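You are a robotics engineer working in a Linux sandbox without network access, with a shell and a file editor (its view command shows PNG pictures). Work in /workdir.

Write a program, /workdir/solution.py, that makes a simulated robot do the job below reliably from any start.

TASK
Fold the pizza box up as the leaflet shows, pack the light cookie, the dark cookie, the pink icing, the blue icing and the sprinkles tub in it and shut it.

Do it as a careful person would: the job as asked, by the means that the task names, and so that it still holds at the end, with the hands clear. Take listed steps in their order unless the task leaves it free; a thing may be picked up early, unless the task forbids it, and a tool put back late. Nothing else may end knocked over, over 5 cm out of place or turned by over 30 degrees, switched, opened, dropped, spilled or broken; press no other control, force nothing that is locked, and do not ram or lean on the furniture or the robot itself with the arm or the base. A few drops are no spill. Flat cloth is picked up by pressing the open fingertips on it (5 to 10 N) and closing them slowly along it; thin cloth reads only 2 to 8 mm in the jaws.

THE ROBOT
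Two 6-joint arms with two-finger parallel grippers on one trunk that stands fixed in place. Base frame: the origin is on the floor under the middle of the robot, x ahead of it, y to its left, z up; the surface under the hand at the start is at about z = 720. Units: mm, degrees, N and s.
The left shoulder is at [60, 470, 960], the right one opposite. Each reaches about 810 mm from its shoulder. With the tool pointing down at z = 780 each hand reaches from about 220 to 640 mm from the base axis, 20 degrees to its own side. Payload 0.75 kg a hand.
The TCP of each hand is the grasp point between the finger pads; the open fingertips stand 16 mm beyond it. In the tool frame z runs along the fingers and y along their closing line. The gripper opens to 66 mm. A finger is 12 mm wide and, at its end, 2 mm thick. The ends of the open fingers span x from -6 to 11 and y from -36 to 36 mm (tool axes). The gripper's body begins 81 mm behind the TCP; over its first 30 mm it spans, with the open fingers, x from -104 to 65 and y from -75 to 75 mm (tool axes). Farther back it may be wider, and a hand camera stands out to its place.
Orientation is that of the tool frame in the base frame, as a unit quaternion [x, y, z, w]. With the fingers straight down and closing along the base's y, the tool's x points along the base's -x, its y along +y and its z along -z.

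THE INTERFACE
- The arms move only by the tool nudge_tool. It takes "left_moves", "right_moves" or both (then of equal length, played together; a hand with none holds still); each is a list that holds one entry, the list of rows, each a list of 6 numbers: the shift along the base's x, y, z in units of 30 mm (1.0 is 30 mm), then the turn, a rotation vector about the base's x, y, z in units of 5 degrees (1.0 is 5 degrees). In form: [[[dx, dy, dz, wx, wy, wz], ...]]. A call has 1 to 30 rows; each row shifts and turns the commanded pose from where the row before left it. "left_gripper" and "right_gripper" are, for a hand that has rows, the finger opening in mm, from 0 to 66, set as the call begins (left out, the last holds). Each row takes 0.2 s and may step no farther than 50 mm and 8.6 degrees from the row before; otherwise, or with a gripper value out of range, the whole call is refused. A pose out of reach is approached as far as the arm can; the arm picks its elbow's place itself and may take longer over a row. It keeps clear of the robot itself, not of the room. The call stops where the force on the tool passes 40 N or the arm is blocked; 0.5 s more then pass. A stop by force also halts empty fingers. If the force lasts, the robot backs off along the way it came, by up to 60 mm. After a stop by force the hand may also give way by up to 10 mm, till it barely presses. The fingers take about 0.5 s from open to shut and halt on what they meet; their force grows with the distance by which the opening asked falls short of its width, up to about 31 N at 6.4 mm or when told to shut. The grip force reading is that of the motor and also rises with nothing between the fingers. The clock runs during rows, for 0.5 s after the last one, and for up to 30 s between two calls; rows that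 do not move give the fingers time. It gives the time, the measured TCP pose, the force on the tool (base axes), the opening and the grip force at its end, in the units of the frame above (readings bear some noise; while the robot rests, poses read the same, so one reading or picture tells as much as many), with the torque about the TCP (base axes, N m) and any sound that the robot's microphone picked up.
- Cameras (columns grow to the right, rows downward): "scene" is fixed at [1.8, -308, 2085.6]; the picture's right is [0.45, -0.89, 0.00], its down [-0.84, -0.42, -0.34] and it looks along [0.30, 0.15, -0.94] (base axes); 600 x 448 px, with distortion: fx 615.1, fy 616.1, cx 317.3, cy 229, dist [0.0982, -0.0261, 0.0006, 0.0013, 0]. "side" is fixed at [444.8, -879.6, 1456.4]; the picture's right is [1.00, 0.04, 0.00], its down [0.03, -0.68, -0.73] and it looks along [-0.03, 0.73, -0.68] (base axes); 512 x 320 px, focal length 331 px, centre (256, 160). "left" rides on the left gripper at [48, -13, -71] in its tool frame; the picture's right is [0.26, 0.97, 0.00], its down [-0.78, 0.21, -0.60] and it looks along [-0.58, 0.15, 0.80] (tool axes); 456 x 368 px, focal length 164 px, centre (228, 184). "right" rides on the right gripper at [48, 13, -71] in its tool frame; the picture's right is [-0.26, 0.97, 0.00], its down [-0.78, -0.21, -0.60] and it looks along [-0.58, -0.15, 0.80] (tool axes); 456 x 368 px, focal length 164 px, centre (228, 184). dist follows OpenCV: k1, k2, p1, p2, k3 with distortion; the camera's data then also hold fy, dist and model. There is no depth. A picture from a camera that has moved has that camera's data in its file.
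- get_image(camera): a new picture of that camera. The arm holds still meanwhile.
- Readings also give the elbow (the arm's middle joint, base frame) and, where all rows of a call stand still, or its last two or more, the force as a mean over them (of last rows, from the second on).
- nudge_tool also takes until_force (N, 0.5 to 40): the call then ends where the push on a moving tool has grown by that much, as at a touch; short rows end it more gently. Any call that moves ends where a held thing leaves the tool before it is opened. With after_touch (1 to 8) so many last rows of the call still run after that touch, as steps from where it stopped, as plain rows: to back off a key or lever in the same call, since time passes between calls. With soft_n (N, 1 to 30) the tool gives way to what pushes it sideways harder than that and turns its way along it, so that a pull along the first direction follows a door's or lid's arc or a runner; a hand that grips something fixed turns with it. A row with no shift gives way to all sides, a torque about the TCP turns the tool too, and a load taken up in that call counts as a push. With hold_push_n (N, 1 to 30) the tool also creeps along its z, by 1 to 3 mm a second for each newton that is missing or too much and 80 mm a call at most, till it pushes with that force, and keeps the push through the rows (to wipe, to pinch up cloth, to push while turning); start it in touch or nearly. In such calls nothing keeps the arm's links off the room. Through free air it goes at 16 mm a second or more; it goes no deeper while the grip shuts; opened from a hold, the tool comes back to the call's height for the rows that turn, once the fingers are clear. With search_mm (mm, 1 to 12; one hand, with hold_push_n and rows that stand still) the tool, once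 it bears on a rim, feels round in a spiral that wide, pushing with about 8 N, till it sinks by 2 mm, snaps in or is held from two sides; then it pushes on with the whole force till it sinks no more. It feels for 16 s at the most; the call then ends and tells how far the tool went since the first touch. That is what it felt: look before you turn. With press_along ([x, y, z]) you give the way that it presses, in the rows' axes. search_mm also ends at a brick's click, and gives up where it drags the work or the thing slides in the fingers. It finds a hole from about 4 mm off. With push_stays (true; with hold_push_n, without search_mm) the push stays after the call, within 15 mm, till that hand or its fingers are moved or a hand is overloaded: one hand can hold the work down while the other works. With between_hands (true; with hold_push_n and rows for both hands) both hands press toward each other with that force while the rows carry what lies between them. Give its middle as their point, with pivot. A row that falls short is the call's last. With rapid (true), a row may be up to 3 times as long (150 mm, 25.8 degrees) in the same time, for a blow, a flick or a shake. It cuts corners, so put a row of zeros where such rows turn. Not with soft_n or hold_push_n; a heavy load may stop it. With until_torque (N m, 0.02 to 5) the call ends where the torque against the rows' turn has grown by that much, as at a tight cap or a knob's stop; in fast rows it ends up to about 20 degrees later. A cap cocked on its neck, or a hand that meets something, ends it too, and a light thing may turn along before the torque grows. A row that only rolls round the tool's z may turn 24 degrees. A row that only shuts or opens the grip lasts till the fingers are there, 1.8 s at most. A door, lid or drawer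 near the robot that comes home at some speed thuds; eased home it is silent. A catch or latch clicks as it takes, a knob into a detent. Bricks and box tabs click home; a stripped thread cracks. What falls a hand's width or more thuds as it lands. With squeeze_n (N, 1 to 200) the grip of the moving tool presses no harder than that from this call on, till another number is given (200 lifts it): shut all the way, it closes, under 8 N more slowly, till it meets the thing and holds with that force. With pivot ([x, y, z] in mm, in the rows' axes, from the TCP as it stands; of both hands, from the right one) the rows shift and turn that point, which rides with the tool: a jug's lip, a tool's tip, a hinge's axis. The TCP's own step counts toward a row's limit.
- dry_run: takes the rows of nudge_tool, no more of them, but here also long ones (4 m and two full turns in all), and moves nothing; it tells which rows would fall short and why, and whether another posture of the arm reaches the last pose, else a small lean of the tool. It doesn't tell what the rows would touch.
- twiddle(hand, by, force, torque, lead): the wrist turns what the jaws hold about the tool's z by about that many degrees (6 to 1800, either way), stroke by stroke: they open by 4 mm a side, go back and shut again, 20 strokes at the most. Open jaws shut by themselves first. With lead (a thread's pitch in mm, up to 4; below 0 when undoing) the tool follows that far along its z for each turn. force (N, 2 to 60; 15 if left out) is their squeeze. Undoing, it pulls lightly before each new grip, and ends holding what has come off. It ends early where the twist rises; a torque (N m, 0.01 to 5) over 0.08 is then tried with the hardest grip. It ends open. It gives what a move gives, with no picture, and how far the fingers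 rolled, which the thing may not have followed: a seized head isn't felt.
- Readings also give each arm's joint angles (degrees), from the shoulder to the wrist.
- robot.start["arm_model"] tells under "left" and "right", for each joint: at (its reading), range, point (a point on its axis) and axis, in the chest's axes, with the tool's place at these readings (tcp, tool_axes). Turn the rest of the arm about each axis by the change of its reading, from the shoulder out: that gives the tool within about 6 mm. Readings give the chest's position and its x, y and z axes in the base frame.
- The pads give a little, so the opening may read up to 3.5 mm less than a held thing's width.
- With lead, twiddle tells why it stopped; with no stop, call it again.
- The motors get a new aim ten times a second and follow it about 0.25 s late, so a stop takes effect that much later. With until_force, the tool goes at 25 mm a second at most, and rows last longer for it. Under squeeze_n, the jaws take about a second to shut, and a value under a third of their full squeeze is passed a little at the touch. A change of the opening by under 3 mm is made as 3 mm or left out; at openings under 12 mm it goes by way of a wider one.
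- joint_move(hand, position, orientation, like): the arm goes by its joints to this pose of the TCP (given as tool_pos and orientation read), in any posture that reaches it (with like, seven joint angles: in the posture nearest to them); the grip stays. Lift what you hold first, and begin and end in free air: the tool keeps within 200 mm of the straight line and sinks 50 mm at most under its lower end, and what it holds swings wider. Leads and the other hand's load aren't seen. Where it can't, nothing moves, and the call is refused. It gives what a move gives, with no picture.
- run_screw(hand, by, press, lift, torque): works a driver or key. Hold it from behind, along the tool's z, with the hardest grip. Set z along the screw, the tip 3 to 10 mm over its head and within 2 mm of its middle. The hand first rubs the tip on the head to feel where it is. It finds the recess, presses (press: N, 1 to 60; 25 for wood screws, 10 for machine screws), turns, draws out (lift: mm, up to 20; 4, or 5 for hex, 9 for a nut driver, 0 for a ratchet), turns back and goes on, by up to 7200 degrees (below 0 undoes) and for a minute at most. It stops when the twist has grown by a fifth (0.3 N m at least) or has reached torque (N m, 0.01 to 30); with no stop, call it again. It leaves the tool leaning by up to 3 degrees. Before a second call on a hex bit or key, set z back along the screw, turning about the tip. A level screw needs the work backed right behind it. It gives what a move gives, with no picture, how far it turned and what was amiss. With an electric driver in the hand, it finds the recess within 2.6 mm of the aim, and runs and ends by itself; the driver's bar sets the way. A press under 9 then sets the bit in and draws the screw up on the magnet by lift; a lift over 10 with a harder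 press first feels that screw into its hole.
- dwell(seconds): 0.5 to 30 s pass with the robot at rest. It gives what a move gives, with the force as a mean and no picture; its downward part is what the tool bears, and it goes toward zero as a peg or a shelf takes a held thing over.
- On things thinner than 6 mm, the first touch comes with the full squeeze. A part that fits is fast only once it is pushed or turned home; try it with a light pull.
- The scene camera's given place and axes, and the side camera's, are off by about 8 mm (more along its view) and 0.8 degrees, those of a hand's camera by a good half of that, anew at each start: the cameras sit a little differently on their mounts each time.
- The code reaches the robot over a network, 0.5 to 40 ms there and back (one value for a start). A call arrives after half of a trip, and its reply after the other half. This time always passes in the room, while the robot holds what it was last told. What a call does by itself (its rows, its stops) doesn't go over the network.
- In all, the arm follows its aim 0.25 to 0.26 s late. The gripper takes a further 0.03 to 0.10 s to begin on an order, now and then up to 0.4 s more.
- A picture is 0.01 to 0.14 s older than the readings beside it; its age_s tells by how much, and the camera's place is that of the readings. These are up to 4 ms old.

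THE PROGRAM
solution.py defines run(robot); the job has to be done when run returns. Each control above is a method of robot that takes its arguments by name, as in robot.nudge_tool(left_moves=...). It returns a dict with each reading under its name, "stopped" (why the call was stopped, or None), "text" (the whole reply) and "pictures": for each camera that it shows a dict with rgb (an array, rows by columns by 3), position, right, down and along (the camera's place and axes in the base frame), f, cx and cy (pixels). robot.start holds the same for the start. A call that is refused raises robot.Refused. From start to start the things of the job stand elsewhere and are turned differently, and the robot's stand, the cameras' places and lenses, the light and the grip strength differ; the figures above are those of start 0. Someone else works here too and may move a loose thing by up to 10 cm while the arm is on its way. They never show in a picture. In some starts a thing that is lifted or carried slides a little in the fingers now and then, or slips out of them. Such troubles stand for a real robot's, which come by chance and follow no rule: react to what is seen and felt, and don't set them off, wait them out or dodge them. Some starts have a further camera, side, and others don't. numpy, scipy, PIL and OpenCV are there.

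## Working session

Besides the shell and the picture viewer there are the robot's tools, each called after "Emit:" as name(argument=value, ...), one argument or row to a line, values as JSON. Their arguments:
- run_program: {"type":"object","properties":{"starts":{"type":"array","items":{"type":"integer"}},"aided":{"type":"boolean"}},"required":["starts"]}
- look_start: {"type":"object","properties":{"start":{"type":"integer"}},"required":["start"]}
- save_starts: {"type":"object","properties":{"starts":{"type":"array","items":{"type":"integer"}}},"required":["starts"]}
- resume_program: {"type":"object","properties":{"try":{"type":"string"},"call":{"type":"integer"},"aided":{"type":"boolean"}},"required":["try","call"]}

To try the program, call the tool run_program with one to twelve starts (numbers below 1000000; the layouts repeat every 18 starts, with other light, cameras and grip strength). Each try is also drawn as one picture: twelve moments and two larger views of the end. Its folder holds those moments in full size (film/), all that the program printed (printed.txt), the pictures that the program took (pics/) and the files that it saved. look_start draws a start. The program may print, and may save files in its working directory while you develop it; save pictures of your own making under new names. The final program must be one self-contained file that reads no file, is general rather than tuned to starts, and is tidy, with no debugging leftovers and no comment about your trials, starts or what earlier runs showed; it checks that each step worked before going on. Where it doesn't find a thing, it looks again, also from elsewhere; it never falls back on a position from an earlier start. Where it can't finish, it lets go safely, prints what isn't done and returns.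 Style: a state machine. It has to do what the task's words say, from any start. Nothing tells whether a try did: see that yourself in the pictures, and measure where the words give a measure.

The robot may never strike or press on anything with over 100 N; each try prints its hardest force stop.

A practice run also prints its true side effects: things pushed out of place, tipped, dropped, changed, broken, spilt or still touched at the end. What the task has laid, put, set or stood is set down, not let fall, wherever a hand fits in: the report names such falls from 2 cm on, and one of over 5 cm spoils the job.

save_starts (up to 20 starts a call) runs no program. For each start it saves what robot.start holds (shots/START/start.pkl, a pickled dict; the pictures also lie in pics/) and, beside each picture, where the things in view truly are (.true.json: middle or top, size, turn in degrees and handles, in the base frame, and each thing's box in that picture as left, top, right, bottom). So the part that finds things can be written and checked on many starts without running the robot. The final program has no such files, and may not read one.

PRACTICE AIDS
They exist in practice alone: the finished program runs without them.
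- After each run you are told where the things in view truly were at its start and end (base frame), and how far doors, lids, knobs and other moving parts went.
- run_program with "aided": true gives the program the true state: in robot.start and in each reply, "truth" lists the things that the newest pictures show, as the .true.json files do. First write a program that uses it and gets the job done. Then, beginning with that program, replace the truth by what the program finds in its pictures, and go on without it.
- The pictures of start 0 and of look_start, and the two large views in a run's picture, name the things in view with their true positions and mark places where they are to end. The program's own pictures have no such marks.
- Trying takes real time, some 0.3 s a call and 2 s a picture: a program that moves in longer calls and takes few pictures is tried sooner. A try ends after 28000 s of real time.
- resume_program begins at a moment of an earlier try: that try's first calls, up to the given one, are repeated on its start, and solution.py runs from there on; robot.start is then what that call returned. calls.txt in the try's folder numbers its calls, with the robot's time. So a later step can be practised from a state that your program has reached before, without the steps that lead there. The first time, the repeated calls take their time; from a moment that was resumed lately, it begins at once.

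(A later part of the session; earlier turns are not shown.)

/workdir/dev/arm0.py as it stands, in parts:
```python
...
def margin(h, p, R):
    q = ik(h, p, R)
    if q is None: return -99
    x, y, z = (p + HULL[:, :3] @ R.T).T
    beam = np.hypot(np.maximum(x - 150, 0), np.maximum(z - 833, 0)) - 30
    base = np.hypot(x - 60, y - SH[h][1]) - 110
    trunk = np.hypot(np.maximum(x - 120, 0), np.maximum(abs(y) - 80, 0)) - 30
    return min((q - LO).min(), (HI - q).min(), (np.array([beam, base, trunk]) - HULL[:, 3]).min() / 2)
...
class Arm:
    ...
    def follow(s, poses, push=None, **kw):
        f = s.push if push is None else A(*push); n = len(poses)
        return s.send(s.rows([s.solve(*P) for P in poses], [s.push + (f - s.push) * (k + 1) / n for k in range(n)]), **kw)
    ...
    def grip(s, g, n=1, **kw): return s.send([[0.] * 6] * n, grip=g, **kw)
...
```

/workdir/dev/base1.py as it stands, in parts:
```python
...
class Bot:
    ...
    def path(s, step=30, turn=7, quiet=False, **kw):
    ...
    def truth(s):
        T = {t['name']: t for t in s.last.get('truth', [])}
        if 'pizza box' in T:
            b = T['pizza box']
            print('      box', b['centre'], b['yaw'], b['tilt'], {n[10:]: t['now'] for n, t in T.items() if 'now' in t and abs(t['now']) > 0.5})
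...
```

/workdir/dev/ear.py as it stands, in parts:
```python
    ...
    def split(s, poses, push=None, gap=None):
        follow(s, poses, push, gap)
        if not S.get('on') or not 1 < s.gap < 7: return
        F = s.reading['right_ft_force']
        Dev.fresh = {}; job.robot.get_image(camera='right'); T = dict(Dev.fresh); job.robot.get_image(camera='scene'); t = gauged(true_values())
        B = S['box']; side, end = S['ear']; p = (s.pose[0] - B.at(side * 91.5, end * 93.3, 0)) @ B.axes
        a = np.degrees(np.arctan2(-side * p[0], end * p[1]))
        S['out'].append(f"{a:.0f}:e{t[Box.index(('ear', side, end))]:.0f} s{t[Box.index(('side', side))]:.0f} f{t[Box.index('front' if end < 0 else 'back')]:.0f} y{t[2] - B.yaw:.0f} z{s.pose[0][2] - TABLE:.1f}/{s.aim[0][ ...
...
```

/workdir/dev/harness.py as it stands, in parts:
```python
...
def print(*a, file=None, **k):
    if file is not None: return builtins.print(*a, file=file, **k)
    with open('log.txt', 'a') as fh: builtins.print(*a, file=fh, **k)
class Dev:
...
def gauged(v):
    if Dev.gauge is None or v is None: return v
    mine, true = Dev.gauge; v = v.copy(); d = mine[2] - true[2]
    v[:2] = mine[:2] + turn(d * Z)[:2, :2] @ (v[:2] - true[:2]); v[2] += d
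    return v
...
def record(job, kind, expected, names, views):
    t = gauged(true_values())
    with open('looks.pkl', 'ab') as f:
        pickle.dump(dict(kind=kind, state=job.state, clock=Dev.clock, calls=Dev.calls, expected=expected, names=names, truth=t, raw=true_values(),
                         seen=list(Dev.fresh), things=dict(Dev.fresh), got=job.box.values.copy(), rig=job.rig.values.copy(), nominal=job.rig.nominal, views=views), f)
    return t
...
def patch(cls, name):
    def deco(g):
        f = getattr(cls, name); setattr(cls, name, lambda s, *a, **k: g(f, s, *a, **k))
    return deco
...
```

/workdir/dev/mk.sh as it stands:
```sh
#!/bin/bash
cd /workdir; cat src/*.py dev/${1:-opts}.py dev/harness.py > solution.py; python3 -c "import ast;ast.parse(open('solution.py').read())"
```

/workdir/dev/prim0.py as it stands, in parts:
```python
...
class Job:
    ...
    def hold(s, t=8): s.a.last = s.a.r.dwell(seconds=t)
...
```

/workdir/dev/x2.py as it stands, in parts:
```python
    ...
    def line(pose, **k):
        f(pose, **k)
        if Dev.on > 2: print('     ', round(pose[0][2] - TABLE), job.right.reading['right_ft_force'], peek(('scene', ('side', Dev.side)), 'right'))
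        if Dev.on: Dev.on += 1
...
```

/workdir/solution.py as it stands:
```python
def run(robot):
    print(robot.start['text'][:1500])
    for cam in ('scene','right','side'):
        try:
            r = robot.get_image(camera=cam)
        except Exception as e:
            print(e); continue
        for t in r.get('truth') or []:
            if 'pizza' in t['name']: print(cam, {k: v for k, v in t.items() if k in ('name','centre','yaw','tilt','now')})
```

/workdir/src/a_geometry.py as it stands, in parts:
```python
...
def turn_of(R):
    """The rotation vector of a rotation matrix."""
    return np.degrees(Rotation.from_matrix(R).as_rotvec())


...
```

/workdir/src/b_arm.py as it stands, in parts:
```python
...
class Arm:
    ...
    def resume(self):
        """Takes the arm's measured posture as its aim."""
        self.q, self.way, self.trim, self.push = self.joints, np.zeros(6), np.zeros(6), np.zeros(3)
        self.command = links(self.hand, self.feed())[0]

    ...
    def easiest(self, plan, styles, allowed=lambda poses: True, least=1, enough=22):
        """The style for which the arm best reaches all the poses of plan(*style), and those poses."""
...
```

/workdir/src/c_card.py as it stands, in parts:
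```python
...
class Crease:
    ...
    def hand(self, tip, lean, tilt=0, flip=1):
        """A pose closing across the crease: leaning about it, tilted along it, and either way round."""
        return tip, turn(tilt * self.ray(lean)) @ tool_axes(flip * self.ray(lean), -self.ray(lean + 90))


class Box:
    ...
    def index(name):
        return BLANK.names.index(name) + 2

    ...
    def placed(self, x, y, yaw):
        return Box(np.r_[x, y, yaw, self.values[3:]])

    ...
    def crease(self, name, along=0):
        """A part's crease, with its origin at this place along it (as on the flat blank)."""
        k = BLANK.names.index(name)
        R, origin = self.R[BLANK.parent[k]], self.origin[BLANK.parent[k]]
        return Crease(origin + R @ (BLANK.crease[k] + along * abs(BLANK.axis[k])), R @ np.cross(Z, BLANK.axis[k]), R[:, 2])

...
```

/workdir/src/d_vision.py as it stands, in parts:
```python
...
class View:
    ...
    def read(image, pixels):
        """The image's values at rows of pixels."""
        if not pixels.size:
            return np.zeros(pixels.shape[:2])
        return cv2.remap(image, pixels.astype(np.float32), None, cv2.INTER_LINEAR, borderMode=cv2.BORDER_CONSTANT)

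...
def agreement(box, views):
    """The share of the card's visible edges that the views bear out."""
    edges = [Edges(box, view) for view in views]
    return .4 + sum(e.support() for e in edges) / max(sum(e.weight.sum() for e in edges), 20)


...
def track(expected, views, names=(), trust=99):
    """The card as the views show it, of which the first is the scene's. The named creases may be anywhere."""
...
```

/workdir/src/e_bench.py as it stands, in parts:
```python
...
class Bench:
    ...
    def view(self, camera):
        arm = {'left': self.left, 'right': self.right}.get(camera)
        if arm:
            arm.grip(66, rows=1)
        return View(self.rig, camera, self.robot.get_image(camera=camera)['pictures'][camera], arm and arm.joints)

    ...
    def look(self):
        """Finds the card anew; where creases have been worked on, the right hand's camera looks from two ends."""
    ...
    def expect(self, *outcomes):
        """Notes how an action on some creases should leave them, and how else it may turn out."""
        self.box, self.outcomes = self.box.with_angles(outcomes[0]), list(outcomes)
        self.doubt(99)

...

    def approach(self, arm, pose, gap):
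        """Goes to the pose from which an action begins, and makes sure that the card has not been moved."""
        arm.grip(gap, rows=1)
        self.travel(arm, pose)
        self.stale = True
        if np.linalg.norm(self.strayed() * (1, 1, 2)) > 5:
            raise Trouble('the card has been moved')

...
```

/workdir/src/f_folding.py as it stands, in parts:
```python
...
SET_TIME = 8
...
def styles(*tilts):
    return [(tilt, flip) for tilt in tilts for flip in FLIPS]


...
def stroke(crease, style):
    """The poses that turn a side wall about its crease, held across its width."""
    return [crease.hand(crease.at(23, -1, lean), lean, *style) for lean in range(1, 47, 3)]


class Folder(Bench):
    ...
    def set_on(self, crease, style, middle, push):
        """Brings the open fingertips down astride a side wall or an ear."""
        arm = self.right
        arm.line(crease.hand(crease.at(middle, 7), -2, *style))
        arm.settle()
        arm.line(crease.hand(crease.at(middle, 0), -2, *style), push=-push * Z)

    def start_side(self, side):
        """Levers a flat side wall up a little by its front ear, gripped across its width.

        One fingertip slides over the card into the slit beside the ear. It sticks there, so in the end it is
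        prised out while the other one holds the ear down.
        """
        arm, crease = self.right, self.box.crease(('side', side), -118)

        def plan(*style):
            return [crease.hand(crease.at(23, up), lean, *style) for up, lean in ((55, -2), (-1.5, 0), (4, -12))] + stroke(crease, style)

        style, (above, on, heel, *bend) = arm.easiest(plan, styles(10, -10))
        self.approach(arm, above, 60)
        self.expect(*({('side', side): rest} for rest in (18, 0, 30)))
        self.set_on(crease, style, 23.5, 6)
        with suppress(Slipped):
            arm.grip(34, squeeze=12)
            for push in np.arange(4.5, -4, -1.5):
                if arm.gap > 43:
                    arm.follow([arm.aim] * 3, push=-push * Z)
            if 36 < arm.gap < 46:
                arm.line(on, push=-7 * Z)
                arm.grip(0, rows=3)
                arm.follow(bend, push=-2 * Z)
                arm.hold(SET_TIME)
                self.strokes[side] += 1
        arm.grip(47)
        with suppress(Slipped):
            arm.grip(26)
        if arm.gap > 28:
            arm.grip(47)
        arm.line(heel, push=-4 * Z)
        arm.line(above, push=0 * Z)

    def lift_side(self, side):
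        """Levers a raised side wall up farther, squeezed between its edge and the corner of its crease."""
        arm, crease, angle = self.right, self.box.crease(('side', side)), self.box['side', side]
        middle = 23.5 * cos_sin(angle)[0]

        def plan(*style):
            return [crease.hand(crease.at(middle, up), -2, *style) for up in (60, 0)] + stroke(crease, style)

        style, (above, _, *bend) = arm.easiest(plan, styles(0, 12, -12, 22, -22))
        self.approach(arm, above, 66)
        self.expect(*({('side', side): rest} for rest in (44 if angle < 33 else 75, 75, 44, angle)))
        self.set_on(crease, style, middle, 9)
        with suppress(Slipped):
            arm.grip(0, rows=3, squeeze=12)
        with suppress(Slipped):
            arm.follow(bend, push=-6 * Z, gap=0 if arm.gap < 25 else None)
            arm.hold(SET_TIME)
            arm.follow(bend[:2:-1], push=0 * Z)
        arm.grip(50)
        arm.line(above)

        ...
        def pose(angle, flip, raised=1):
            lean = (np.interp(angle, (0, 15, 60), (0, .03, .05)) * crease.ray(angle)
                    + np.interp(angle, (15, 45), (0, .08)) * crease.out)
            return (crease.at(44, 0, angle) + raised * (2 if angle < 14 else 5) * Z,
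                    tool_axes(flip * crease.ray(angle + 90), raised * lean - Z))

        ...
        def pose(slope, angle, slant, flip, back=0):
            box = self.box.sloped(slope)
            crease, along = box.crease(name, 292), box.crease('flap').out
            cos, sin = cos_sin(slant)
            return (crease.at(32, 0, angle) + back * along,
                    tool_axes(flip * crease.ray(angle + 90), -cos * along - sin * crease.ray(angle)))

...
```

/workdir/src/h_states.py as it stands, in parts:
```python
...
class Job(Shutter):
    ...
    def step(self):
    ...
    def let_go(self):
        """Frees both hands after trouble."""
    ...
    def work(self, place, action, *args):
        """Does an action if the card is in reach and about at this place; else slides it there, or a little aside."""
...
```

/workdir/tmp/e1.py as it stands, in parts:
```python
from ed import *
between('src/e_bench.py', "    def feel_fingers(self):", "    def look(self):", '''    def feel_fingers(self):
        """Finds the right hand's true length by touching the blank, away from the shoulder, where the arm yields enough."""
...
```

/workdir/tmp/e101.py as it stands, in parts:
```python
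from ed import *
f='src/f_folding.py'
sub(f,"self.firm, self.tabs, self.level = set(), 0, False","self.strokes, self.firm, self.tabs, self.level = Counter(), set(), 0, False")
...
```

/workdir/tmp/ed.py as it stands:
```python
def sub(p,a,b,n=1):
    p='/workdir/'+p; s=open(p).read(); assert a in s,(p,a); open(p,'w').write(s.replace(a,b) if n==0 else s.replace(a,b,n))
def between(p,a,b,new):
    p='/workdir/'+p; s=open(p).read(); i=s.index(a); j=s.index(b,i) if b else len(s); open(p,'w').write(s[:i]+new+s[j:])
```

```bash
cd /workdir && head -30 runs/104_start194/printed.txt | cut -c1-250; python3 - <<'E'
import cv2,numpy as np,glob
ims=[cv2.resize(cv2.imread(n),(720,540)) for n in sorted(glob.glob('runs/104_start194/pics/*.png'))[-3:]]
ims.append(ims[0]*0)
cv2.imwrite('tmp/a.png',np.vstack([np.hstack(ims[:2]),np.hstack(ims[2:])]))
E
```

```text
clock: 193.4
left_tool_pos: [352.0, 333.0, 1004.4]
left_orientation: [-0.003, 1.0, 0.001, 0.003]
left_ft_force: [0.5, -0.8, -0.7]
left_moment: [0.01, 0.01, -0.01]
left_finger_gap: 66.0
left_finger_force: 0.0
left_joint angles: [25.2, -6.0, 0.0, 107.6, -0.2, 78.2, 25.5]
left_elbow: [85.1, 458.1, 1264.9]
right_tool_pos: [318.6, -176.7, 790.2]
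right_orientation: [-0.65, 0.753, -0.082, -0.054]
right_ft_force: [-2.5, -2.9, -9.5]
right_moment: [0.35, -0.22, 0.14]
right_finger_gap: 26.1
right_finger_force: 0.2
right_joint angles: [52.6, 29.5, 0.0, 103.9, -9.7, 55.1, -22.8]
right_elbow: [180.9, -312.0, 1192.0]
right joints allow a turn about the tool's z of: [190.0, -150.0]
chest position: [-0.0, 0.1, 959.9]
chest axes: [[1.0, 0.0, 0.0], [0.0, 1.0, 0.0], [0.0, 0.0, 1.0]]
scene {'name': 'pizza box', 'centre': [400.0, -320.0, 787.0], 'yaw': 169.0, 'tilt': 17}
scene {'name': 'pizza box inside', 'yaw': 169.0}
scene {'name': 'pizza box right front ear', 'centre': [311.0, -178.0, 773.0], 'now': -4.5}
scene {'name': 'pizza box front wall', 'centre': [420.0, -201.0, 801.0], 'now': -1.7}
scene {'name': 'pizza box wall top', 'centre': [425.0, -175.0, 803.0], 'now': 1.3}
scene {'name': 'pizza box inner wall', 'centre': [429.0, -148.0, 806.0], 'now': 1.1}
scene {'name': 'pizza box right side', 'centre': [290.0, -298.0, 761.0], 'now': 13.1}
scene {'name': 'pizza box left front ear', 'centre': [529.0, -222.0, 833.0], 'now': 0.0}
scene {'name': 'pizza box right back ear', 'centre': [271.0, -416.0, 748.0], 'now': 0.0}
scene {'name': 'pizza box left side', 'centre': [509.0, -342.0, 819.0], 'now': 0.0}
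```

View /workdir/tmp/a.png

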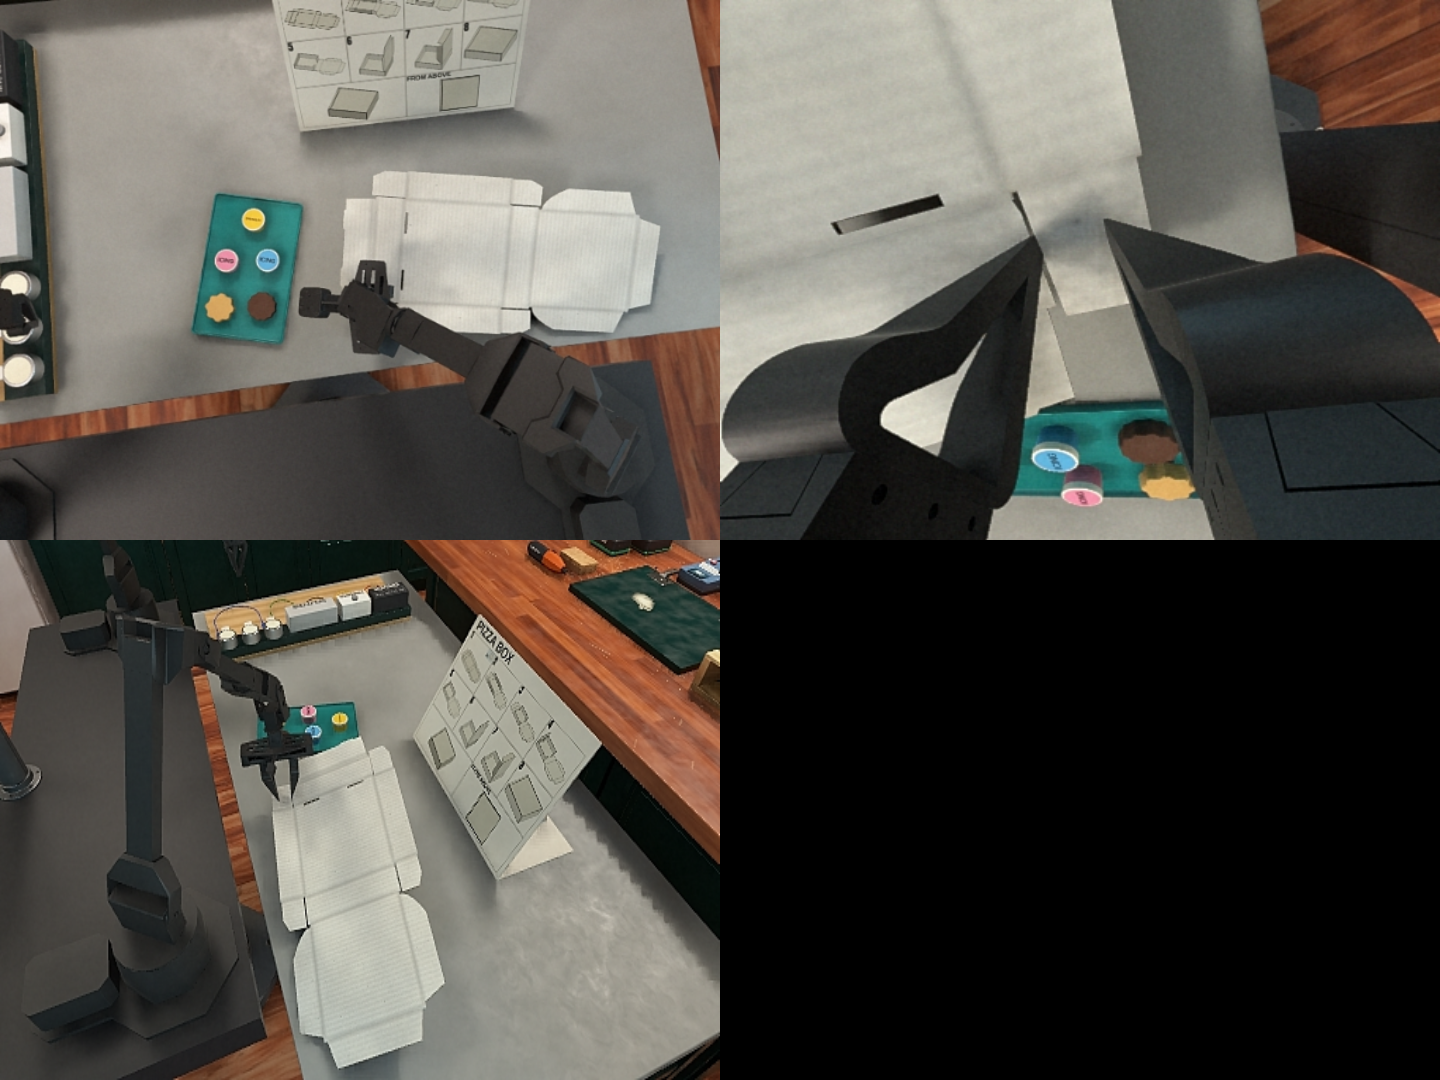

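```bash
cd /workdir && cat > dev/o2.py <<'E'


USE_TRUTH, EXTRA, STOP_AT = False, False, 'ears'
LOUD = 'move_blank move_box start_side lift_side stand_side'.split()
VERBOSE = {'start_side': True}
def MAIN(job):
    while job.state != 'done' and not sum(job.strokes.values()): job.step()
    for cam in ('scene','right'): job.robot.get_image(camera=cam)
    print(Dev.truth.get('pizza box'))
E
dev/mk.sh o2
```

```text
(no output)
```

Emit:
run_program(
  starts=[194],
  aided=true,
)

```text
start 194: the program ran to its end; ended at 224 s after 164 calls; force stops 0; side effects: none; picture: runs/105_start194/film.png
truly, at the start (base frame, mm): pizza box middle [443.0, -315.0, 721.0], turned -171.0 degrees; light cookie middle [367.0, 118.0, 732.0], turned -105.0 degrees; pizza box inside top [444.0, -317.0, 723.0], turned -171.0 degrees; dark cookie middle [360.0, 41.0, 732.0], turned -85.0 degrees; pink icing middle [452.0, 96.0, 735.0], turned -105.0 degrees; blue icing middle [442.0, 20.0, 735.0], turned -105.0 degrees; sprinkles tub middle [522.0, 38.0, 735.0], turned -105.0 degrees; teal party tray middle [437.0, 60.0, 725.0], turned -105.0 degrees; pizza box right front ear middle [310.0, -213.0, 721.0], turned to -0.0 degrees (shut 90.0, open 0.0); pizza box front wall middle [424.0, -196.0, 721.0], turned to -0.0 degrees (shut 90.0, open 0.0); pizza box wall top middle [420.0, -169.0, 721.0], turned to -0.0 degrees (shut 90.0, open 0.0); pizza box inner wall middle [416.0, -143.0, 721.0], turned to 0.0 degrees (shut 90.0, open 0.0); pizza box right side middle [329.0, -334.0, 721.0], turned to 0.0 degrees (shut 90.0, open 0.0); pizza box left front ear middle [538.0, -176.0, 721.0], turned to -0.0 degrees (shut 90.0, open 0.0); pizza box left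 side middle [558.0, -297.0, 721.0], turned to 0.0 degrees (shut 90.0, open 0.0); pizza box right back ear middle [348.0, -452.0, 721.0], turned to 0.0 degrees (shut 90.0, open 0.0)
truly, at the end (base frame, mm): pizza box middle [411.0, -321.0, 722.0], turned 168.0 degrees; light cookie middle [367.0, 118.0, 732.0], turned -105.0 degrees; pizza box inside top [411.0, -322.0, 723.0], turned 168.0 degrees; dark cookie middle [360.0, 41.0, 732.0], turned -85.0 degrees; pink icing middle [452.0, 96.0, 735.0], turned -105.0 degrees; blue icing middle [442.0, 20.0, 735.0], turned -105.0 degrees; sprinkles tub middle [522.0, 38.0, 735.0], turned -105.0 degrees; pizza box right front ear middle [325.0, -176.0, 728.0], turned to -0.8 degrees (shut 90.0, open 0.0); pizza box front wall middle [437.0, -203.0, 722.0], turned to 0.7 degrees (shut 90.0, open 0.0); pizza box wall top middle [443.0, -176.0, 722.0], turned to 1.2 degrees (shut 90.0, open 0.0); pizza box inner wall middle [449.0, -150.0, 724.0], turned to 0.9 degrees (shut 90.0, open 0.0); pizza box right side middle [299.0, -296.0, 728.0], turned to 15.8 degrees (shut 90.0, open 0.0); pizza box left front ear middle [550.0, -226.0, 722.0], turned to 0.0 degrees (shut 90.0, open 0.0); pizza box right back ear middle [274.0, -414.0, 728.0], turned to 0.0 degrees (shut 90.0, open 0.0); teal party tray middle [437.0, 60.0, 725.0], turned -105.0 degrees; pizza box left side middle [524.0, -345.0, 722.0], turned to 0.0 degrees (shut 90.0, open 0.0)
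truly, parts that move: pizza box right front ear turns from 90 (shut) to 0 (open) degrees: -0 at the start, -2.9 to 0.2 on the way, -0.8 at the end; pizza box front wall turns from 90 (shut) to 0 (open) degrees: -0 at the start, -3.4 to 0.8 on the way, 0.7 at the end; pizza box wall top turns from 90 (shut) to 0 (open) degrees: -0 at the start, -0 to 1.5 on the way, 1.2 at the end; pizza box inner wall turns from 90 (shut) to 0 (open) degrees: 0 at the start, 0 to 0.9 on the way, 0.9 at the end; pizza box right side turns from 90 (shut) to 0 (open) degrees: 0 at the start, 0 to 45.2 on the way, 15.8 at the end; pizza box left front ear turns from 90 (shut) to 0 (open) degrees: -0 at the start, -0 to -0 on the way, 0 at the end; pizza box left side turns from 90 (shut) to 0 (open) degrees: 0 at the start, 0 to 0 on the way, 0 at the end; pizza box right back ear turns from 90 (shut) to 0 (open) degrees: 0 at the start, 0 to 0 on the way, 0 at the end
```

```bash
cd /workdir && cat runs/105*/log.txt | cut -c1-200; cat runs/105*/steps.txt
```

```text
111s#85 survey [ 441.6 -317.   188.8] [-1.6 -1.6 -0.2] longer -0.5
   moved [2 1 0] err [ 0.2  0.1 -0.2]
113s#87 move_box [ 405. -325.  162.]
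113s#87 move_blank [ 405. -325.  162.]
   moved [-14   7  12] err [-0.8 -0.3  0.4]
125s#97 move_box [ 405. -325.  162.]
125s#97 move_blank [ 405. -325.  162.]
   moved [-28   8  10] err [ 0.4 -0.3 -0.5]
137s#107 start_side 1
137s#107 move_box [ 405. -325.  162.]
137s#107 move_blank [ 405. -325.  162.]
   moved [0 4 5] err [-0.6 -0.1  0.3]
150s#117 start_side 1
151s#118 r [-77 351 232] e [-1  1  2] F [-1  0 -6] g 60.0 60.0 0.0 
156s#121 r [ 115 -120    8] e [ 0 -2  0] F [ 3 10  6] g  60.0 0.0 
157s#122 r [ 113 -118    9] e [-2  0  0] F [ -5 -13  -9] g  60.0 0.1 
157s#123 r [ 114 -117    8] e [-1  1  0] F [ -7 -14  -8] g  60.0 0.0 
158s#124 r [ 115 -118    3] e [0 0 1] F [ 7 16 13] g  59.7 0.1 
164s#125 r [ 113 -121    3] e [-2 -3  2] F [ 5 10 13] g 34.0 48.9 10.4 
165s#126 r [ 113 -120    3] e [-2 -2  1] F [ 2  5 12] g  48.6 10.0 
166s#127 r [ 113 -120    3] e [-2 -2  1] F [ 5  9 12] g  48.6 10.3 
168s#128 r [ 113 -121    3] e [-2 -3  1] F [ 4 10  9] g  48.0 9.2 
169s#129 r [ 114 -121    3] e [-1 -3  2] F [ 0  0 11] g  46.8 9.7 
170s#130 r [ 113 -121    3] e [-2 -3  2] F [ 4  8 12] g  46.5 9.5 
171s#131 r [ 114 -121    3] e [-1 -3  2] F [ 2  4 11] g  46.5 9.5 
172s#132 r [ 114 -121    3] e [-1 -3  2] F [ 3  4 10] g 47.0 46.5 9.9 
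173s#133 r [ 115 -122    4] e [ 0 -4  2] F [4 6 8] g 26.0 26.4 2.5 
174s#134 r [ 115 -118    5] e [ 0  0 -1] F [ -6 -13  -8] g  25.5 0.1 
176s#135 r [ 114 -118   57] e [-1  0  0] F [ 1  2 -8] g  25.5 0.0 
   moved [ 8 -1 -1] err [-0.6  0.1 -0.1] sN=0(-2)
183s#143 start_side 1
187s#144 r [-78 352 230] e [-1  3  0] F [11 -3 -2] g 60.0 59.7 0.1 
192s#147 r [ 116 -119    8] e [ 1 -1 -1] F [ 6 12  5] g  59.7 0.0 
192s#148 r [ 115 -119    8] e [ 0 -1 -1] F [ -5 -14  -7] g  59.7 0.1 
193s#149 r [ 114 -118    9] e [-1  0  1] F [ -5 -16  -7] g  59.7 0.1 
194s#150 r [ 113 -118    3] e [-2  0  2] F [ 5  9 11] g  59.4 0.0 
200s#151 r [ 114 -120    3] e [-1 -2  2] F [ 6  9 11] g 34.0 46.2 9.7 
201s#152 r [ 114 -120    3] e [-1 -2  2] F [ 3  1 12] g  46.2 9.2 
202s#153 r [ 114 -120    3] e [-1 -2  2] F [ 6  9 11] g  44.1 8.3 
203s#154 r [ 114 -120    3] e [-1 -2  2] F [4 3 6] g  41.7 9.6 
204s#155 r [ 114 -120    2] e [-1 -2  2] F [ 6 10  8] g  42.0 10.2 
205s#156 r [ 114 -119    2] e [-1 -1  2] F [5 8 8] g 0.0 41.4 30.5 
209s#157 r [ 107 -118   19] e [-1  0  2] F [13 14  8] g  41.1 31.3 
218s#159 r [ 108 -119   22] e [ 0 -1  4] F [ 9  8 11] g 47.0 46.5 0.1 
220s#160 r [ 107 -118   18] e [-1  0  1] F [1 1 5] g 26.0 26.4 0.1 
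223s#161 r [ 113 -118   11] e [-2  0  5] F [ -4 -11   0] g  26.4 0.0 
224s#162 r [ 114 -118   59] e [-1  0  2] F [ 1  3 -8] g  26.4 0.0 
{'name': 'pizza box', 'centre': [411.0, -321.0, 722.0], 'size': [183.0, 193.0, 3.0], 'yaw': 168.0, 'tilt': 0, 'foot_top_z': [720.0, 723.0]}
224s#164 end sides cpu 36
0 0.0 survey
85 110.6 sides
95 123.8 sides
105 135.6 sides
115 147.9 sides
135 176.1 sides
```

```bash
cd /workdir && cat > dev/o3.py <<'E'


USE_TRUTH, EXTRA, STOP_AT = False, False, 'ears'
LOUD = []
VERBOSE = {}
FROM = ('105_', 115)
def where(job, tag):
    Dev.fresh = {}; job.robot.get_image(camera='scene'); t = Dev.fresh.get('pizza box', {})
    print(tag, t.get('centre'), t.get('yaw'), 'tilt', t.get('tilt'), 'side', Dev.truth['pizza box right side']['now'], 'gap', job.right.gap)
def MAIN(job):
    job.box = job.box.placed(*gauged(vec(PLACE[0], PLACE[1], PLACE[2])))
    arm = job.right; arm.resume(); crease = job.box.crease(('side', NEAR), -118)
    style = min(styles(10, -10), key=lambda s: np.linalg.norm(turn_of(crease.hand(0, 0, *s)[1] @ arm.pose[1].T)))
    H = lambda out, up, lean: crease.hand(crease.at(out, up), lean, *style)
    print(style, (arm.pose[0] - crease.origin) @ job.box.axes, [(l, round(arm.margin(H(23, 4, l)))) for l in (-12, -16, -20, -25, -30)])
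    Dev.verbose = True
    EXP(job, arm, H)
PLACE = (407, -320, 168)
def EXP(job, arm, H):
    where(job, 'start')
    arm.line(H(23, 4, -12), push=-4 * Z); where(job, 'heel')
    arm.line(H(23, 55, -2), push=0 * Z); where(job, 'above')
    for gap, push, lean in ((26, 12, -12), (16, 12, -16), (12, 15, -22)):
        arm.line(H(23, 6, -2), gap=26)
        arm.line(H(23, 4, -2), gap=gap); where(job, 'down')
        arm.line(H(23, 3, lean), push=-push * Z); where(job, 'heel')
        arm.line(H(23, 55, -2), push=0 * Z); where(job, f'above {gap, push, lean}')
E
dev/mk.sh o3
```

```text
(no output)
```

Emit:
resume_program(
  try="103_start194",
  call=137,
  aided=true,
)

```text
start 194: the program ran to its end; ended at 210 s after 26 calls; force stops 0; side effects: none; picture: runs/106_start194/film.png
truly, at the start (base frame, mm): pizza box middle [443.0, -315.0, 721.0], turned -171.0 degrees; light cookie middle [367.0, 118.0, 732.0], turned -105.0 degrees; pizza box inside top [444.0, -317.0, 723.0], turned -171.0 degrees; dark cookie middle [360.0, 41.0, 732.0], turned -85.0 degrees; pink icing middle [452.0, 96.0, 735.0], turned -105.0 degrees; blue icing middle [442.0, 20.0, 735.0], turned -105.0 degrees; sprinkles tub middle [522.0, 38.0, 735.0], turned -105.0 degrees; teal party tray middle [437.0, 60.0, 725.0], turned -105.0 degrees; pizza box right front ear middle [310.0, -213.0, 721.0], turned to -0.0 degrees (shut 90.0, open 0.0); pizza box front wall middle [424.0, -196.0, 721.0], turned to -0.0 degrees (shut 90.0, open 0.0); pizza box wall top middle [420.0, -169.0, 721.0], turned to -0.0 degrees (shut 90.0, open 0.0); pizza box inner wall middle [416.0, -143.0, 721.0], turned to 0.0 degrees (shut 90.0, open 0.0); pizza box right side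 middle [329.0, -334.0, 721.0], turned to 0.0 degrees (shut 90.0, open 0.0); pizza box left front ear middle [538.0, -176.0, 721.0], turned to -0.0 degrees (shut 90.0, open 0.0); pizza box left side middle [558.0, -297.0, 721.0], turned to 0.0 degrees (shut 90.0, open 0.0); pizza box right back ear middle [348.0, -452.0, 721.0], turned to 0.0 degrees (shut 90.0, open 0.0)
truly, at the end (base frame, mm): pizza box middle [425.0, -309.0, 722.0], turned 175.0 degrees; light cookie middle [367.0, 118.0, 732.0], turned -105.0 degrees; pizza box inside top [425.0, -311.0, 723.0], turned 175.0 degrees; dark cookie middle [360.0, 41.0, 732.0], turned -85.0 degrees; pink icing middle [452.0, 96.0, 735.0], turned -105.0 degrees; blue icing middle [442.0, 20.0, 735.0], turned -105.0 degrees; sprinkles tub middle [522.0, 38.0, 735.0], turned -105.0 degrees; pizza box right front ear middle [320.0, -178.0, 728.0], turned to -1.0 degrees (shut 90.0, open 0.0); pizza box front wall middle [434.0, -189.0, 722.0], turned to 0.7 degrees (shut 90.0, open 0.0); pizza box wall top middle [436.0, -162.0, 722.0], turned to 1.0 degrees (shut 90.0, open 0.0); pizza box right side middle [311.0, -300.0, 729.0], turned to 17.8 degrees (shut 90.0, open 0.0); pizza box inner wall middle [439.0, -135.0, 723.0], turned to 1.0 degrees (shut 90.0, open 0.0); pizza box left front ear middle [550.0, -196.0, 722.0], turned to 0.0 degrees (shut 90.0, open 0.0); pizza box right back ear middle [301.0, -420.0, 729.0], turned to 0.0 degrees (shut 90.0, open 0.0); pizza box left side middle [540.0, -318.0, 722.0], turned to 0.0 degrees (shut 90.0, open 0.0); teal party tray middle [437.0, 60.0, 725.0], turned -105.0 degrees
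truly, parts that move: pizza box right front ear turns from 90 (shut) to 0 (open) degrees: -0 at the start, -3.2 to 1.1 on the way, -1 at the end; pizza box front wall turns from 90 (shut) to 0 (open) degrees: -0 at the start, -3.7 to 2.7 on the way, 0.7 at the end; pizza box wall top turns from 90 (shut) to 0 (open) degrees: -0 at the start, -0 to 1.9 on the way, 1 at the end; pizza box inner wall turns from 90 (shut) to 0 (open) degrees: 0 at the start, 0 to 1.1 on the way, 1 at the end; pizza box right side turns from 90 (shut) to 0 (open) degrees: 0 at the start, 0 to 45.5 on the way, 17.8 at the end; pizza box left front ear turns from 90 (shut) to 0 (open) degrees: -0 at the start, -0 to 0.1 on the way, 0 at the end; pizza box left side turns from 90 (shut) to 0 (open) degrees: 0 at the start, 0 to 0 on the way, 0 at the end; pizza box right back ear turns from 90 (shut) to 0 (open) degrees: 0 at the start, 0 to 0 on the way, 0 at the end
```

```bash
cd /workdir && cat runs/106*/log.txt | cut -c1-200
```

```text
restored 105_start194 147.9 sides
(10, 1) [17.4  3.9 17.3] [(-12, 17), (-16, 14), (-20, 11), (-25, 8), (-30, 6)]
start [404.0, -319.0, 725.0] 169.0 tilt 2 side 25.7 gap 26.1
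192s#117 r [ 115 -116    9] e [1 2 4] F [-2 -7  2] g  26.1 0.5 
heel [404.0, -317.0, 736.0] 169.0 tilt 9 side 11.8 gap 26.1
194s#119 r [ 117 -115   49] e [ 2  3 -7] F [ 1  0 -8] g  26.1 0.0 
above [403.0, -318.0, 722.0] 170.0 tilt 0 side 17.9 gap 26.1
195s#121 r [ 117 -115    4] e [ 3  3 -3] F [12 21 22] g 26.0 26.7 1.8 
196s#122 r [ 117 -115    4] e [ 3  3 -1] F [10 18 25] g 26.0 26.7 1.9 
down [401.0, -317.0, 741.0] 170.0 tilt 11 side 10.8 gap 26.7
197s#124 r [ 116 -117    7] e [2 1 2] F [-1 -5 16] g  26.1 0.0 
heel [406.0, -314.0, 739.0] 171.0 tilt 10 side 10.0 gap 26.1
199s#126 r [ 115 -115   50] e [ 1  3 -7] F [ 3  4 -9] g  26.1 0.1 
above (26, 12, -12) [406.0, -315.0, 722.0] 171.0 tilt 0 side 17.9 gap 26.1
200s#128 r [ 116 -113    5] e [ 1  5 -3] F [13 22 24] g 26.0 27.0 2.6 
201s#129 r [ 115 -115    4] e [ 1  3 -1] F [13 20 24] g 16.0 16.8 3.0 
down [413.0, -312.0, 739.0] 173.0 tilt 10 side 10.1 gap 16.8
203s#131 r [ 117 -117    7] e [2 1 2] F [ 1  0 22] g  15.9 0.1 
heel [413.0, -311.0, 739.0] 173.0 tilt 10 side 10.1 gap 15.9
204s#133 r [ 117 -115   49] e [ 2  3 -7] F [ 2  4 -9] g  15.9 0.1 
above (16, 12, -16) [413.0, -314.0, 722.0] 173.0 tilt 0 side 17.9 gap 15.9
206s#135 r [ 116 -113    5] e [ 2  5 -3] F [ 8 15 21] g 26.0 26.7 2.4 
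207s#136 r [ 118 -115    4] e [ 3  3 -2] F [11 17 23] g 12.0 12.0 1.9 
down [421.0, -310.0, 739.0] 175.0 tilt 10 side 10.3 gap 12.0
209s#138 r [ 118 -117    7] e [3 1 2] F [ 5  2 34] g  11.1 0.0 
heel [424.0, -308.0, 739.0] 175.0 tilt 10 side 10.1 gap 11.1
210s#140 r [ 117 -116   48] e [ 2  2 -8] F [ 3  4 -8] g  11.7 0.0 
above (12, 15, -22) [425.0, -309.0, 722.0] 175.0 tilt 0 side 17.8 gap 11.7
210s#141 end sides cpu 0
```

```bash
cd /workdir && python3 - <<'E'
s=open('dev/o3.py').read()
i=s.index('def EXP')
s=s[:i]+'''def EXP(job, arm, H):
    where(job, 'start')
    for gap, push, lean in ((26, 4, -12), (26, 12, -12), (16, 12, -16), (12, 15, -22)):
        arm.line(H(23, 4, lean), push=-push * Z, gap=gap); where(job, 'heel')
        arm.line(H(23, 55, -2), push=0 * Z); where(job, f'above {gap, push, lean}')
'''
open('dev/o3.py','w').write(s)
E
dev/mk.sh o3
```

```text
(no output)
```

Emit:
resume_program(
  try="103_start194",
  call=139,
  aided=true,
)

```text
start 194: the program ran to its end; ended at 207 s after 17 calls; force stops 0; side effects: none; picture: runs/107_start194/film.png
truly, at the start (base frame, mm): pizza box middle [443.0, -315.0, 721.0], turned -171.0 degrees; light cookie middle [367.0, 118.0, 732.0], turned -105.0 degrees; pizza box inside top [444.0, -317.0, 723.0], turned -171.0 degrees; dark cookie middle [360.0, 41.0, 732.0], turned -85.0 degrees; pink icing middle [452.0, 96.0, 735.0], turned -105.0 degrees; blue icing middle [442.0, 20.0, 735.0], turned -105.0 degrees; sprinkles tub middle [522.0, 38.0, 735.0], turned -105.0 degrees; teal party tray middle [437.0, 60.0, 725.0], turned -105.0 degrees; pizza box right front ear middle [310.0, -213.0, 721.0], turned to -0.0 degrees (shut 90.0, open 0.0); pizza box front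 wall middle [424.0, -196.0, 721.0], turned to -0.0 degrees (shut 90.0, open 0.0); pizza box wall top middle [420.0, -169.0, 721.0], turned to -0.0 degrees (shut 90.0, open 0.0); pizza box inner wall middle [416.0, -143.0, 721.0], turned to 0.0 degrees (shut 90.0, open 0.0); pizza box right side middle [329.0, -334.0, 721.0], turned to 0.0 degrees (shut 90.0, open 0.0); pizza box left front ear middle [538.0, -176.0, 721.0], turned to -0.0 degrees (shut 90.0, open 0.0); pizza box left side middle [558.0, -297.0, 721.0], turned to 0.0 degrees (shut 90.0, open 0.0); pizza box right back ear middle [348.0, -452.0, 721.0], turned to 0.0 degrees (shut 90.0, open 0.0)
truly, at the end (base frame, mm): pizza box middle [403.0, -318.0, 722.0], turned 171.0 degrees; light cookie middle [367.0, 118.0, 732.0], turned -105.0 degrees; pizza box inside top [403.0, -319.0, 723.0], turned 171.0 degrees; dark cookie middle [360.0, 41.0, 732.0], turned -85.0 degrees; pink icing middle [452.0, 96.0, 735.0], turned -105.0 degrees; blue icing middle [442.0, 20.0, 735.0], turned -105.0 degrees; sprinkles tub middle [522.0, 38.0, 735.0], turned -105.0 degrees; pizza box right front ear middle [308.0, -180.0, 729.0], turned to -0.9 degrees (shut 90.0, open 0.0); pizza box wall top middle [425.0, -171.0, 722.0], turned to 1.0 degrees (shut 90.0, open 0.0); pizza box front wall middle [421.0, -198.0, 722.0], turned to 0.2 degrees (shut 90.0, open 0.0); pizza box inner wall middle [429.0, -145.0, 723.0], turned to 0.9 degrees (shut 90.0, open 0.0); pizza box right side middle [290.0, -301.0, 729.0], turned to 18.7 degrees (shut 90.0, open 0.0); pizza box left front ear middle [536.0, -214.0, 722.0], turned to 0.6 degrees (shut 90.0, open 0.0); pizza box right back ear middle [272.0, -420.0, 729.0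], turned to 0.0 degrees (shut 90.0, open 0.0); pizza box left side middle [518.0, -335.0, 722.0], turned to -0.0 degrees (shut 90.0, open 0.0); teal party tray middle [437.0, 60.0, 725.0], turned -105.0 degrees
truly, parts that move: pizza box right front ear turns from 90 (shut) to 0 (open) degrees: -0 at the start, -4.5 to 0.1 on the way, -0.9 at the end; pizza box front wall turns from 90 (shut) to 0 (open) degrees: -0 at the start, -1.7 to 0.7 on the way, 0.2 at the end; pizza box wall top turns from 90 (shut) to 0 (open) degrees: -0 at the start, -0 to 1.3 on the way, 1 at the end; pizza box inner wall turns from 90 (shut) to 0 (open) degrees: 0 at the start, 0 to 1.1 on the way, 0.9 at the end; pizza box right side turns from 90 (shut) to 0 (open) degrees: 0 at the start, 0 to 18.7 on the way, 18.7 at the end; pizza box left front ear turns from 90 (shut) to 0 (open) degrees: -0 at the start, -0 to 0.9 on the way, 0.6 at the end; pizza box left side turns from 90 (shut) to 0 (open) degrees: 0 at the start, 0 to 0 on the way, -0 at the end; pizza box right back ear turns from 90 (shut) to 0 (open) degrees: 0 at the start, 0 to 0 on the way, 0 at the end
```

```bash
cd /workdir && cat runs/107*/log.txt | cut -c1-200
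```

```text
restored 105_start194 147.9 sides
(10, 1) [25.   5.3 54.3] [(-12, 17), (-16, 14), (-20, 11), (-25, 8), (-30, 6)]
start [400.0, -320.0, 787.0] 169.0 tilt 17 side 13.1 gap 26.1
195s#117 r [ 113 -121   13] e [-2 -3  7] F [-2 -4  5] g 26.0 26.1 0.0 
heel [401.0, -311.0, 767.0] 169.0 tilt 23 side 16.9 gap 26.1
197s#119 r [ 110 -124   66] e [-4 -6 10] F [ 2  3 -9] g  26.1 0.1 
above (26, 4, -12) [407.0, -315.0, 722.0] 169.0 tilt 0 side 18.7 gap 26.1
198s#121 r [ 114 -121   11] e [-1 -3  6] F [-1 -4  7] g 26.0 26.1 0.2 
heel [406.0, -314.0, 733.0] 169.0 tilt 7 side 13.2 gap 26.1
200s#123 r [ 110 -123   67] e [-5 -5 10] F [ 2  3 -9] g  26.1 0.1 
above (26, 12, -12) [405.0, -316.0, 722.0] 170.0 tilt 0 side 18.7 gap 26.1
201s#125 r [ 113 -120   12] e [-2 -2  6] F [-2 -6  8] g 16.0 15.9 0.0 
heel [405.0, -316.0, 723.0] 170.0 tilt 1 side 14.1 gap 15.9
203s#127 r [ 111 -124   66] e [-4 -6 10] F [ 3  4 -9] g  16.2 0.1 
above (16, 12, -16) [404.0, -317.0, 722.0] 171.0 tilt 0 side 18.7 gap 16.2
205s#129 r [ 114 -119   12] e [ 0 -1  6] F [ 0 -4  9] g 12.0 12.0 0.0 
heel [404.0, -317.0, 723.0] 171.0 tilt 1 side 14.7 gap 12.0
206s#131 r [ 111 -124   67] e [-3 -6 11] F [ 2  3 -9] g  12.0 0.1 
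above (12, 15, -22) [403.0, -318.0, 722.0] 171.0 tilt 0 side 18.7 gap 12.0
206s#132 end sides cpu 0
```

```bash
cd /workdir && python3 - <<'E'
import sys; sys.path.insert(0,'tmp')
from ed import *
between('src/f_folding.py','    def start_side','    def lift_side','''    def start_side(self, side):
        """Levers a flat side wall up a little by its front ear, gripped across its width.

        One fingertip slides over the card into the slit beside the ear.
        """
        arm, crease = self.right, self.box.crease(('side', side), -118)

        def plan(*style):
            return [crease.hand(crease.at(23, up), lean, *style) for up, lean in ((55, -2), (-1.5, 0), (2, -12))] + stroke(crease, style)

        style, (above, on, heel, *bend) = arm.easiest(plan, styles(10, -10))
        self.approach(arm, above, 60)
        self.expect(*({('side', side): rest} for rest in (18, 0, 30)))
        self.set_on(crease, style, 23.5, 6)
        try:
            with suppress(Slipped):
                arm.grip(34, squeeze=12)
                for push in np.arange(4.5, -4, -1.5):
                    if arm.gap > 43:
                        arm.follow([arm.aim] * 3, push=-push * Z)
                if 36 < arm.gap < 46:
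                    arm.line(on, push=-7 * Z)
                    arm.grip(0, rows=3)
                    arm.follow(bend, push=-2 * Z)
                    arm.hold(SET_TIME)
                    self.strokes[side] += 1
        finally:
            self.prise_out(heel, above)

    def prise_out(self, heel, above):
        """Draws the fingertip out of the slit, where it sticks, while the other one holds the ear down.

        This is done again, harder, for as long as the blank comes up with the hand.
        """
        arm = self.right
        arm.grip(47)
        for gap, push in ((26, 8), (26, 12), (18, 12), (18, 16), (12, 16), (32, 16), (18, 20)):
            with suppress(Slipped):
                arm.grip(gap)
            if arm.gap > gap + 2:
                arm.grip(47)
            arm.line(heel, push=-push * Z)
            arm.line(above, push=0 * Z)
            if self.lies():
                return

''')
sub('src/e_bench.py','''    def approach(''','''    def lies(self):
        """Whether the scene shows the card lying on the table."""
        views = [self.view('scene')]
        return agreement(track(self.box, views), views) > .6

    def approach(''')
E
cat > dev/o4.py <<'E'


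USE_TRUTH, EXTRA, STOP_AT = False, False, None
LOUD = ['start_side']
VERBOSE = {'start_side': True}
def judge(job, tag):
    Dev.views, Dev.fresh = [], {}
    v = [job.view('scene')]; b = track(job.box, v); t = Dev.fresh.get('pizza box', {})
    record(job, 'lies', job.box.values.copy(), [], Dev.views)
    print('JUDGE', tag, 'agree %.2f' % agreement(b, v), 'shift', (b.values - job.box.values)[:3], 'true z', t.get('centre', [0] * 3)[2], 'tilt', t.get('tilt'))
    return t.get('centre', [0] * 3)[2] < 726
@patch(Job, 'approach')
def _(f, s, arm, pose, gap):
    f(s, arm, pose, gap)
    if gap == 60: judge(s, 'before')
@patch(Job, 'lies')
def _(f, s): return judge(s, 'after')
@patch(Job, 'prise_out')
def _(f, s, heel, above):
    s.right.grip(47)
    with suppress(Slipped): s.right.grip(26)
    if s.right.gap > 28: s.right.grip(47)
    s.right.line(above, push=0 * Z)
    if not judge(s, 'bare'): f(s, heel, above)
def MAIN(job):
    while job.state == 'survey': job.step()
    for side in (NEAR, FAR):
        for _ in range(8):
            try:
                if job.stale: job.look()
                if job.strokes[side]: break
                job.work(FOR_SIDES, job.start_side, side)
            except Trouble as e:
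                print('trouble', e); job.let_go()
E
dev/mk.sh o4
```

```text
(no output)
```

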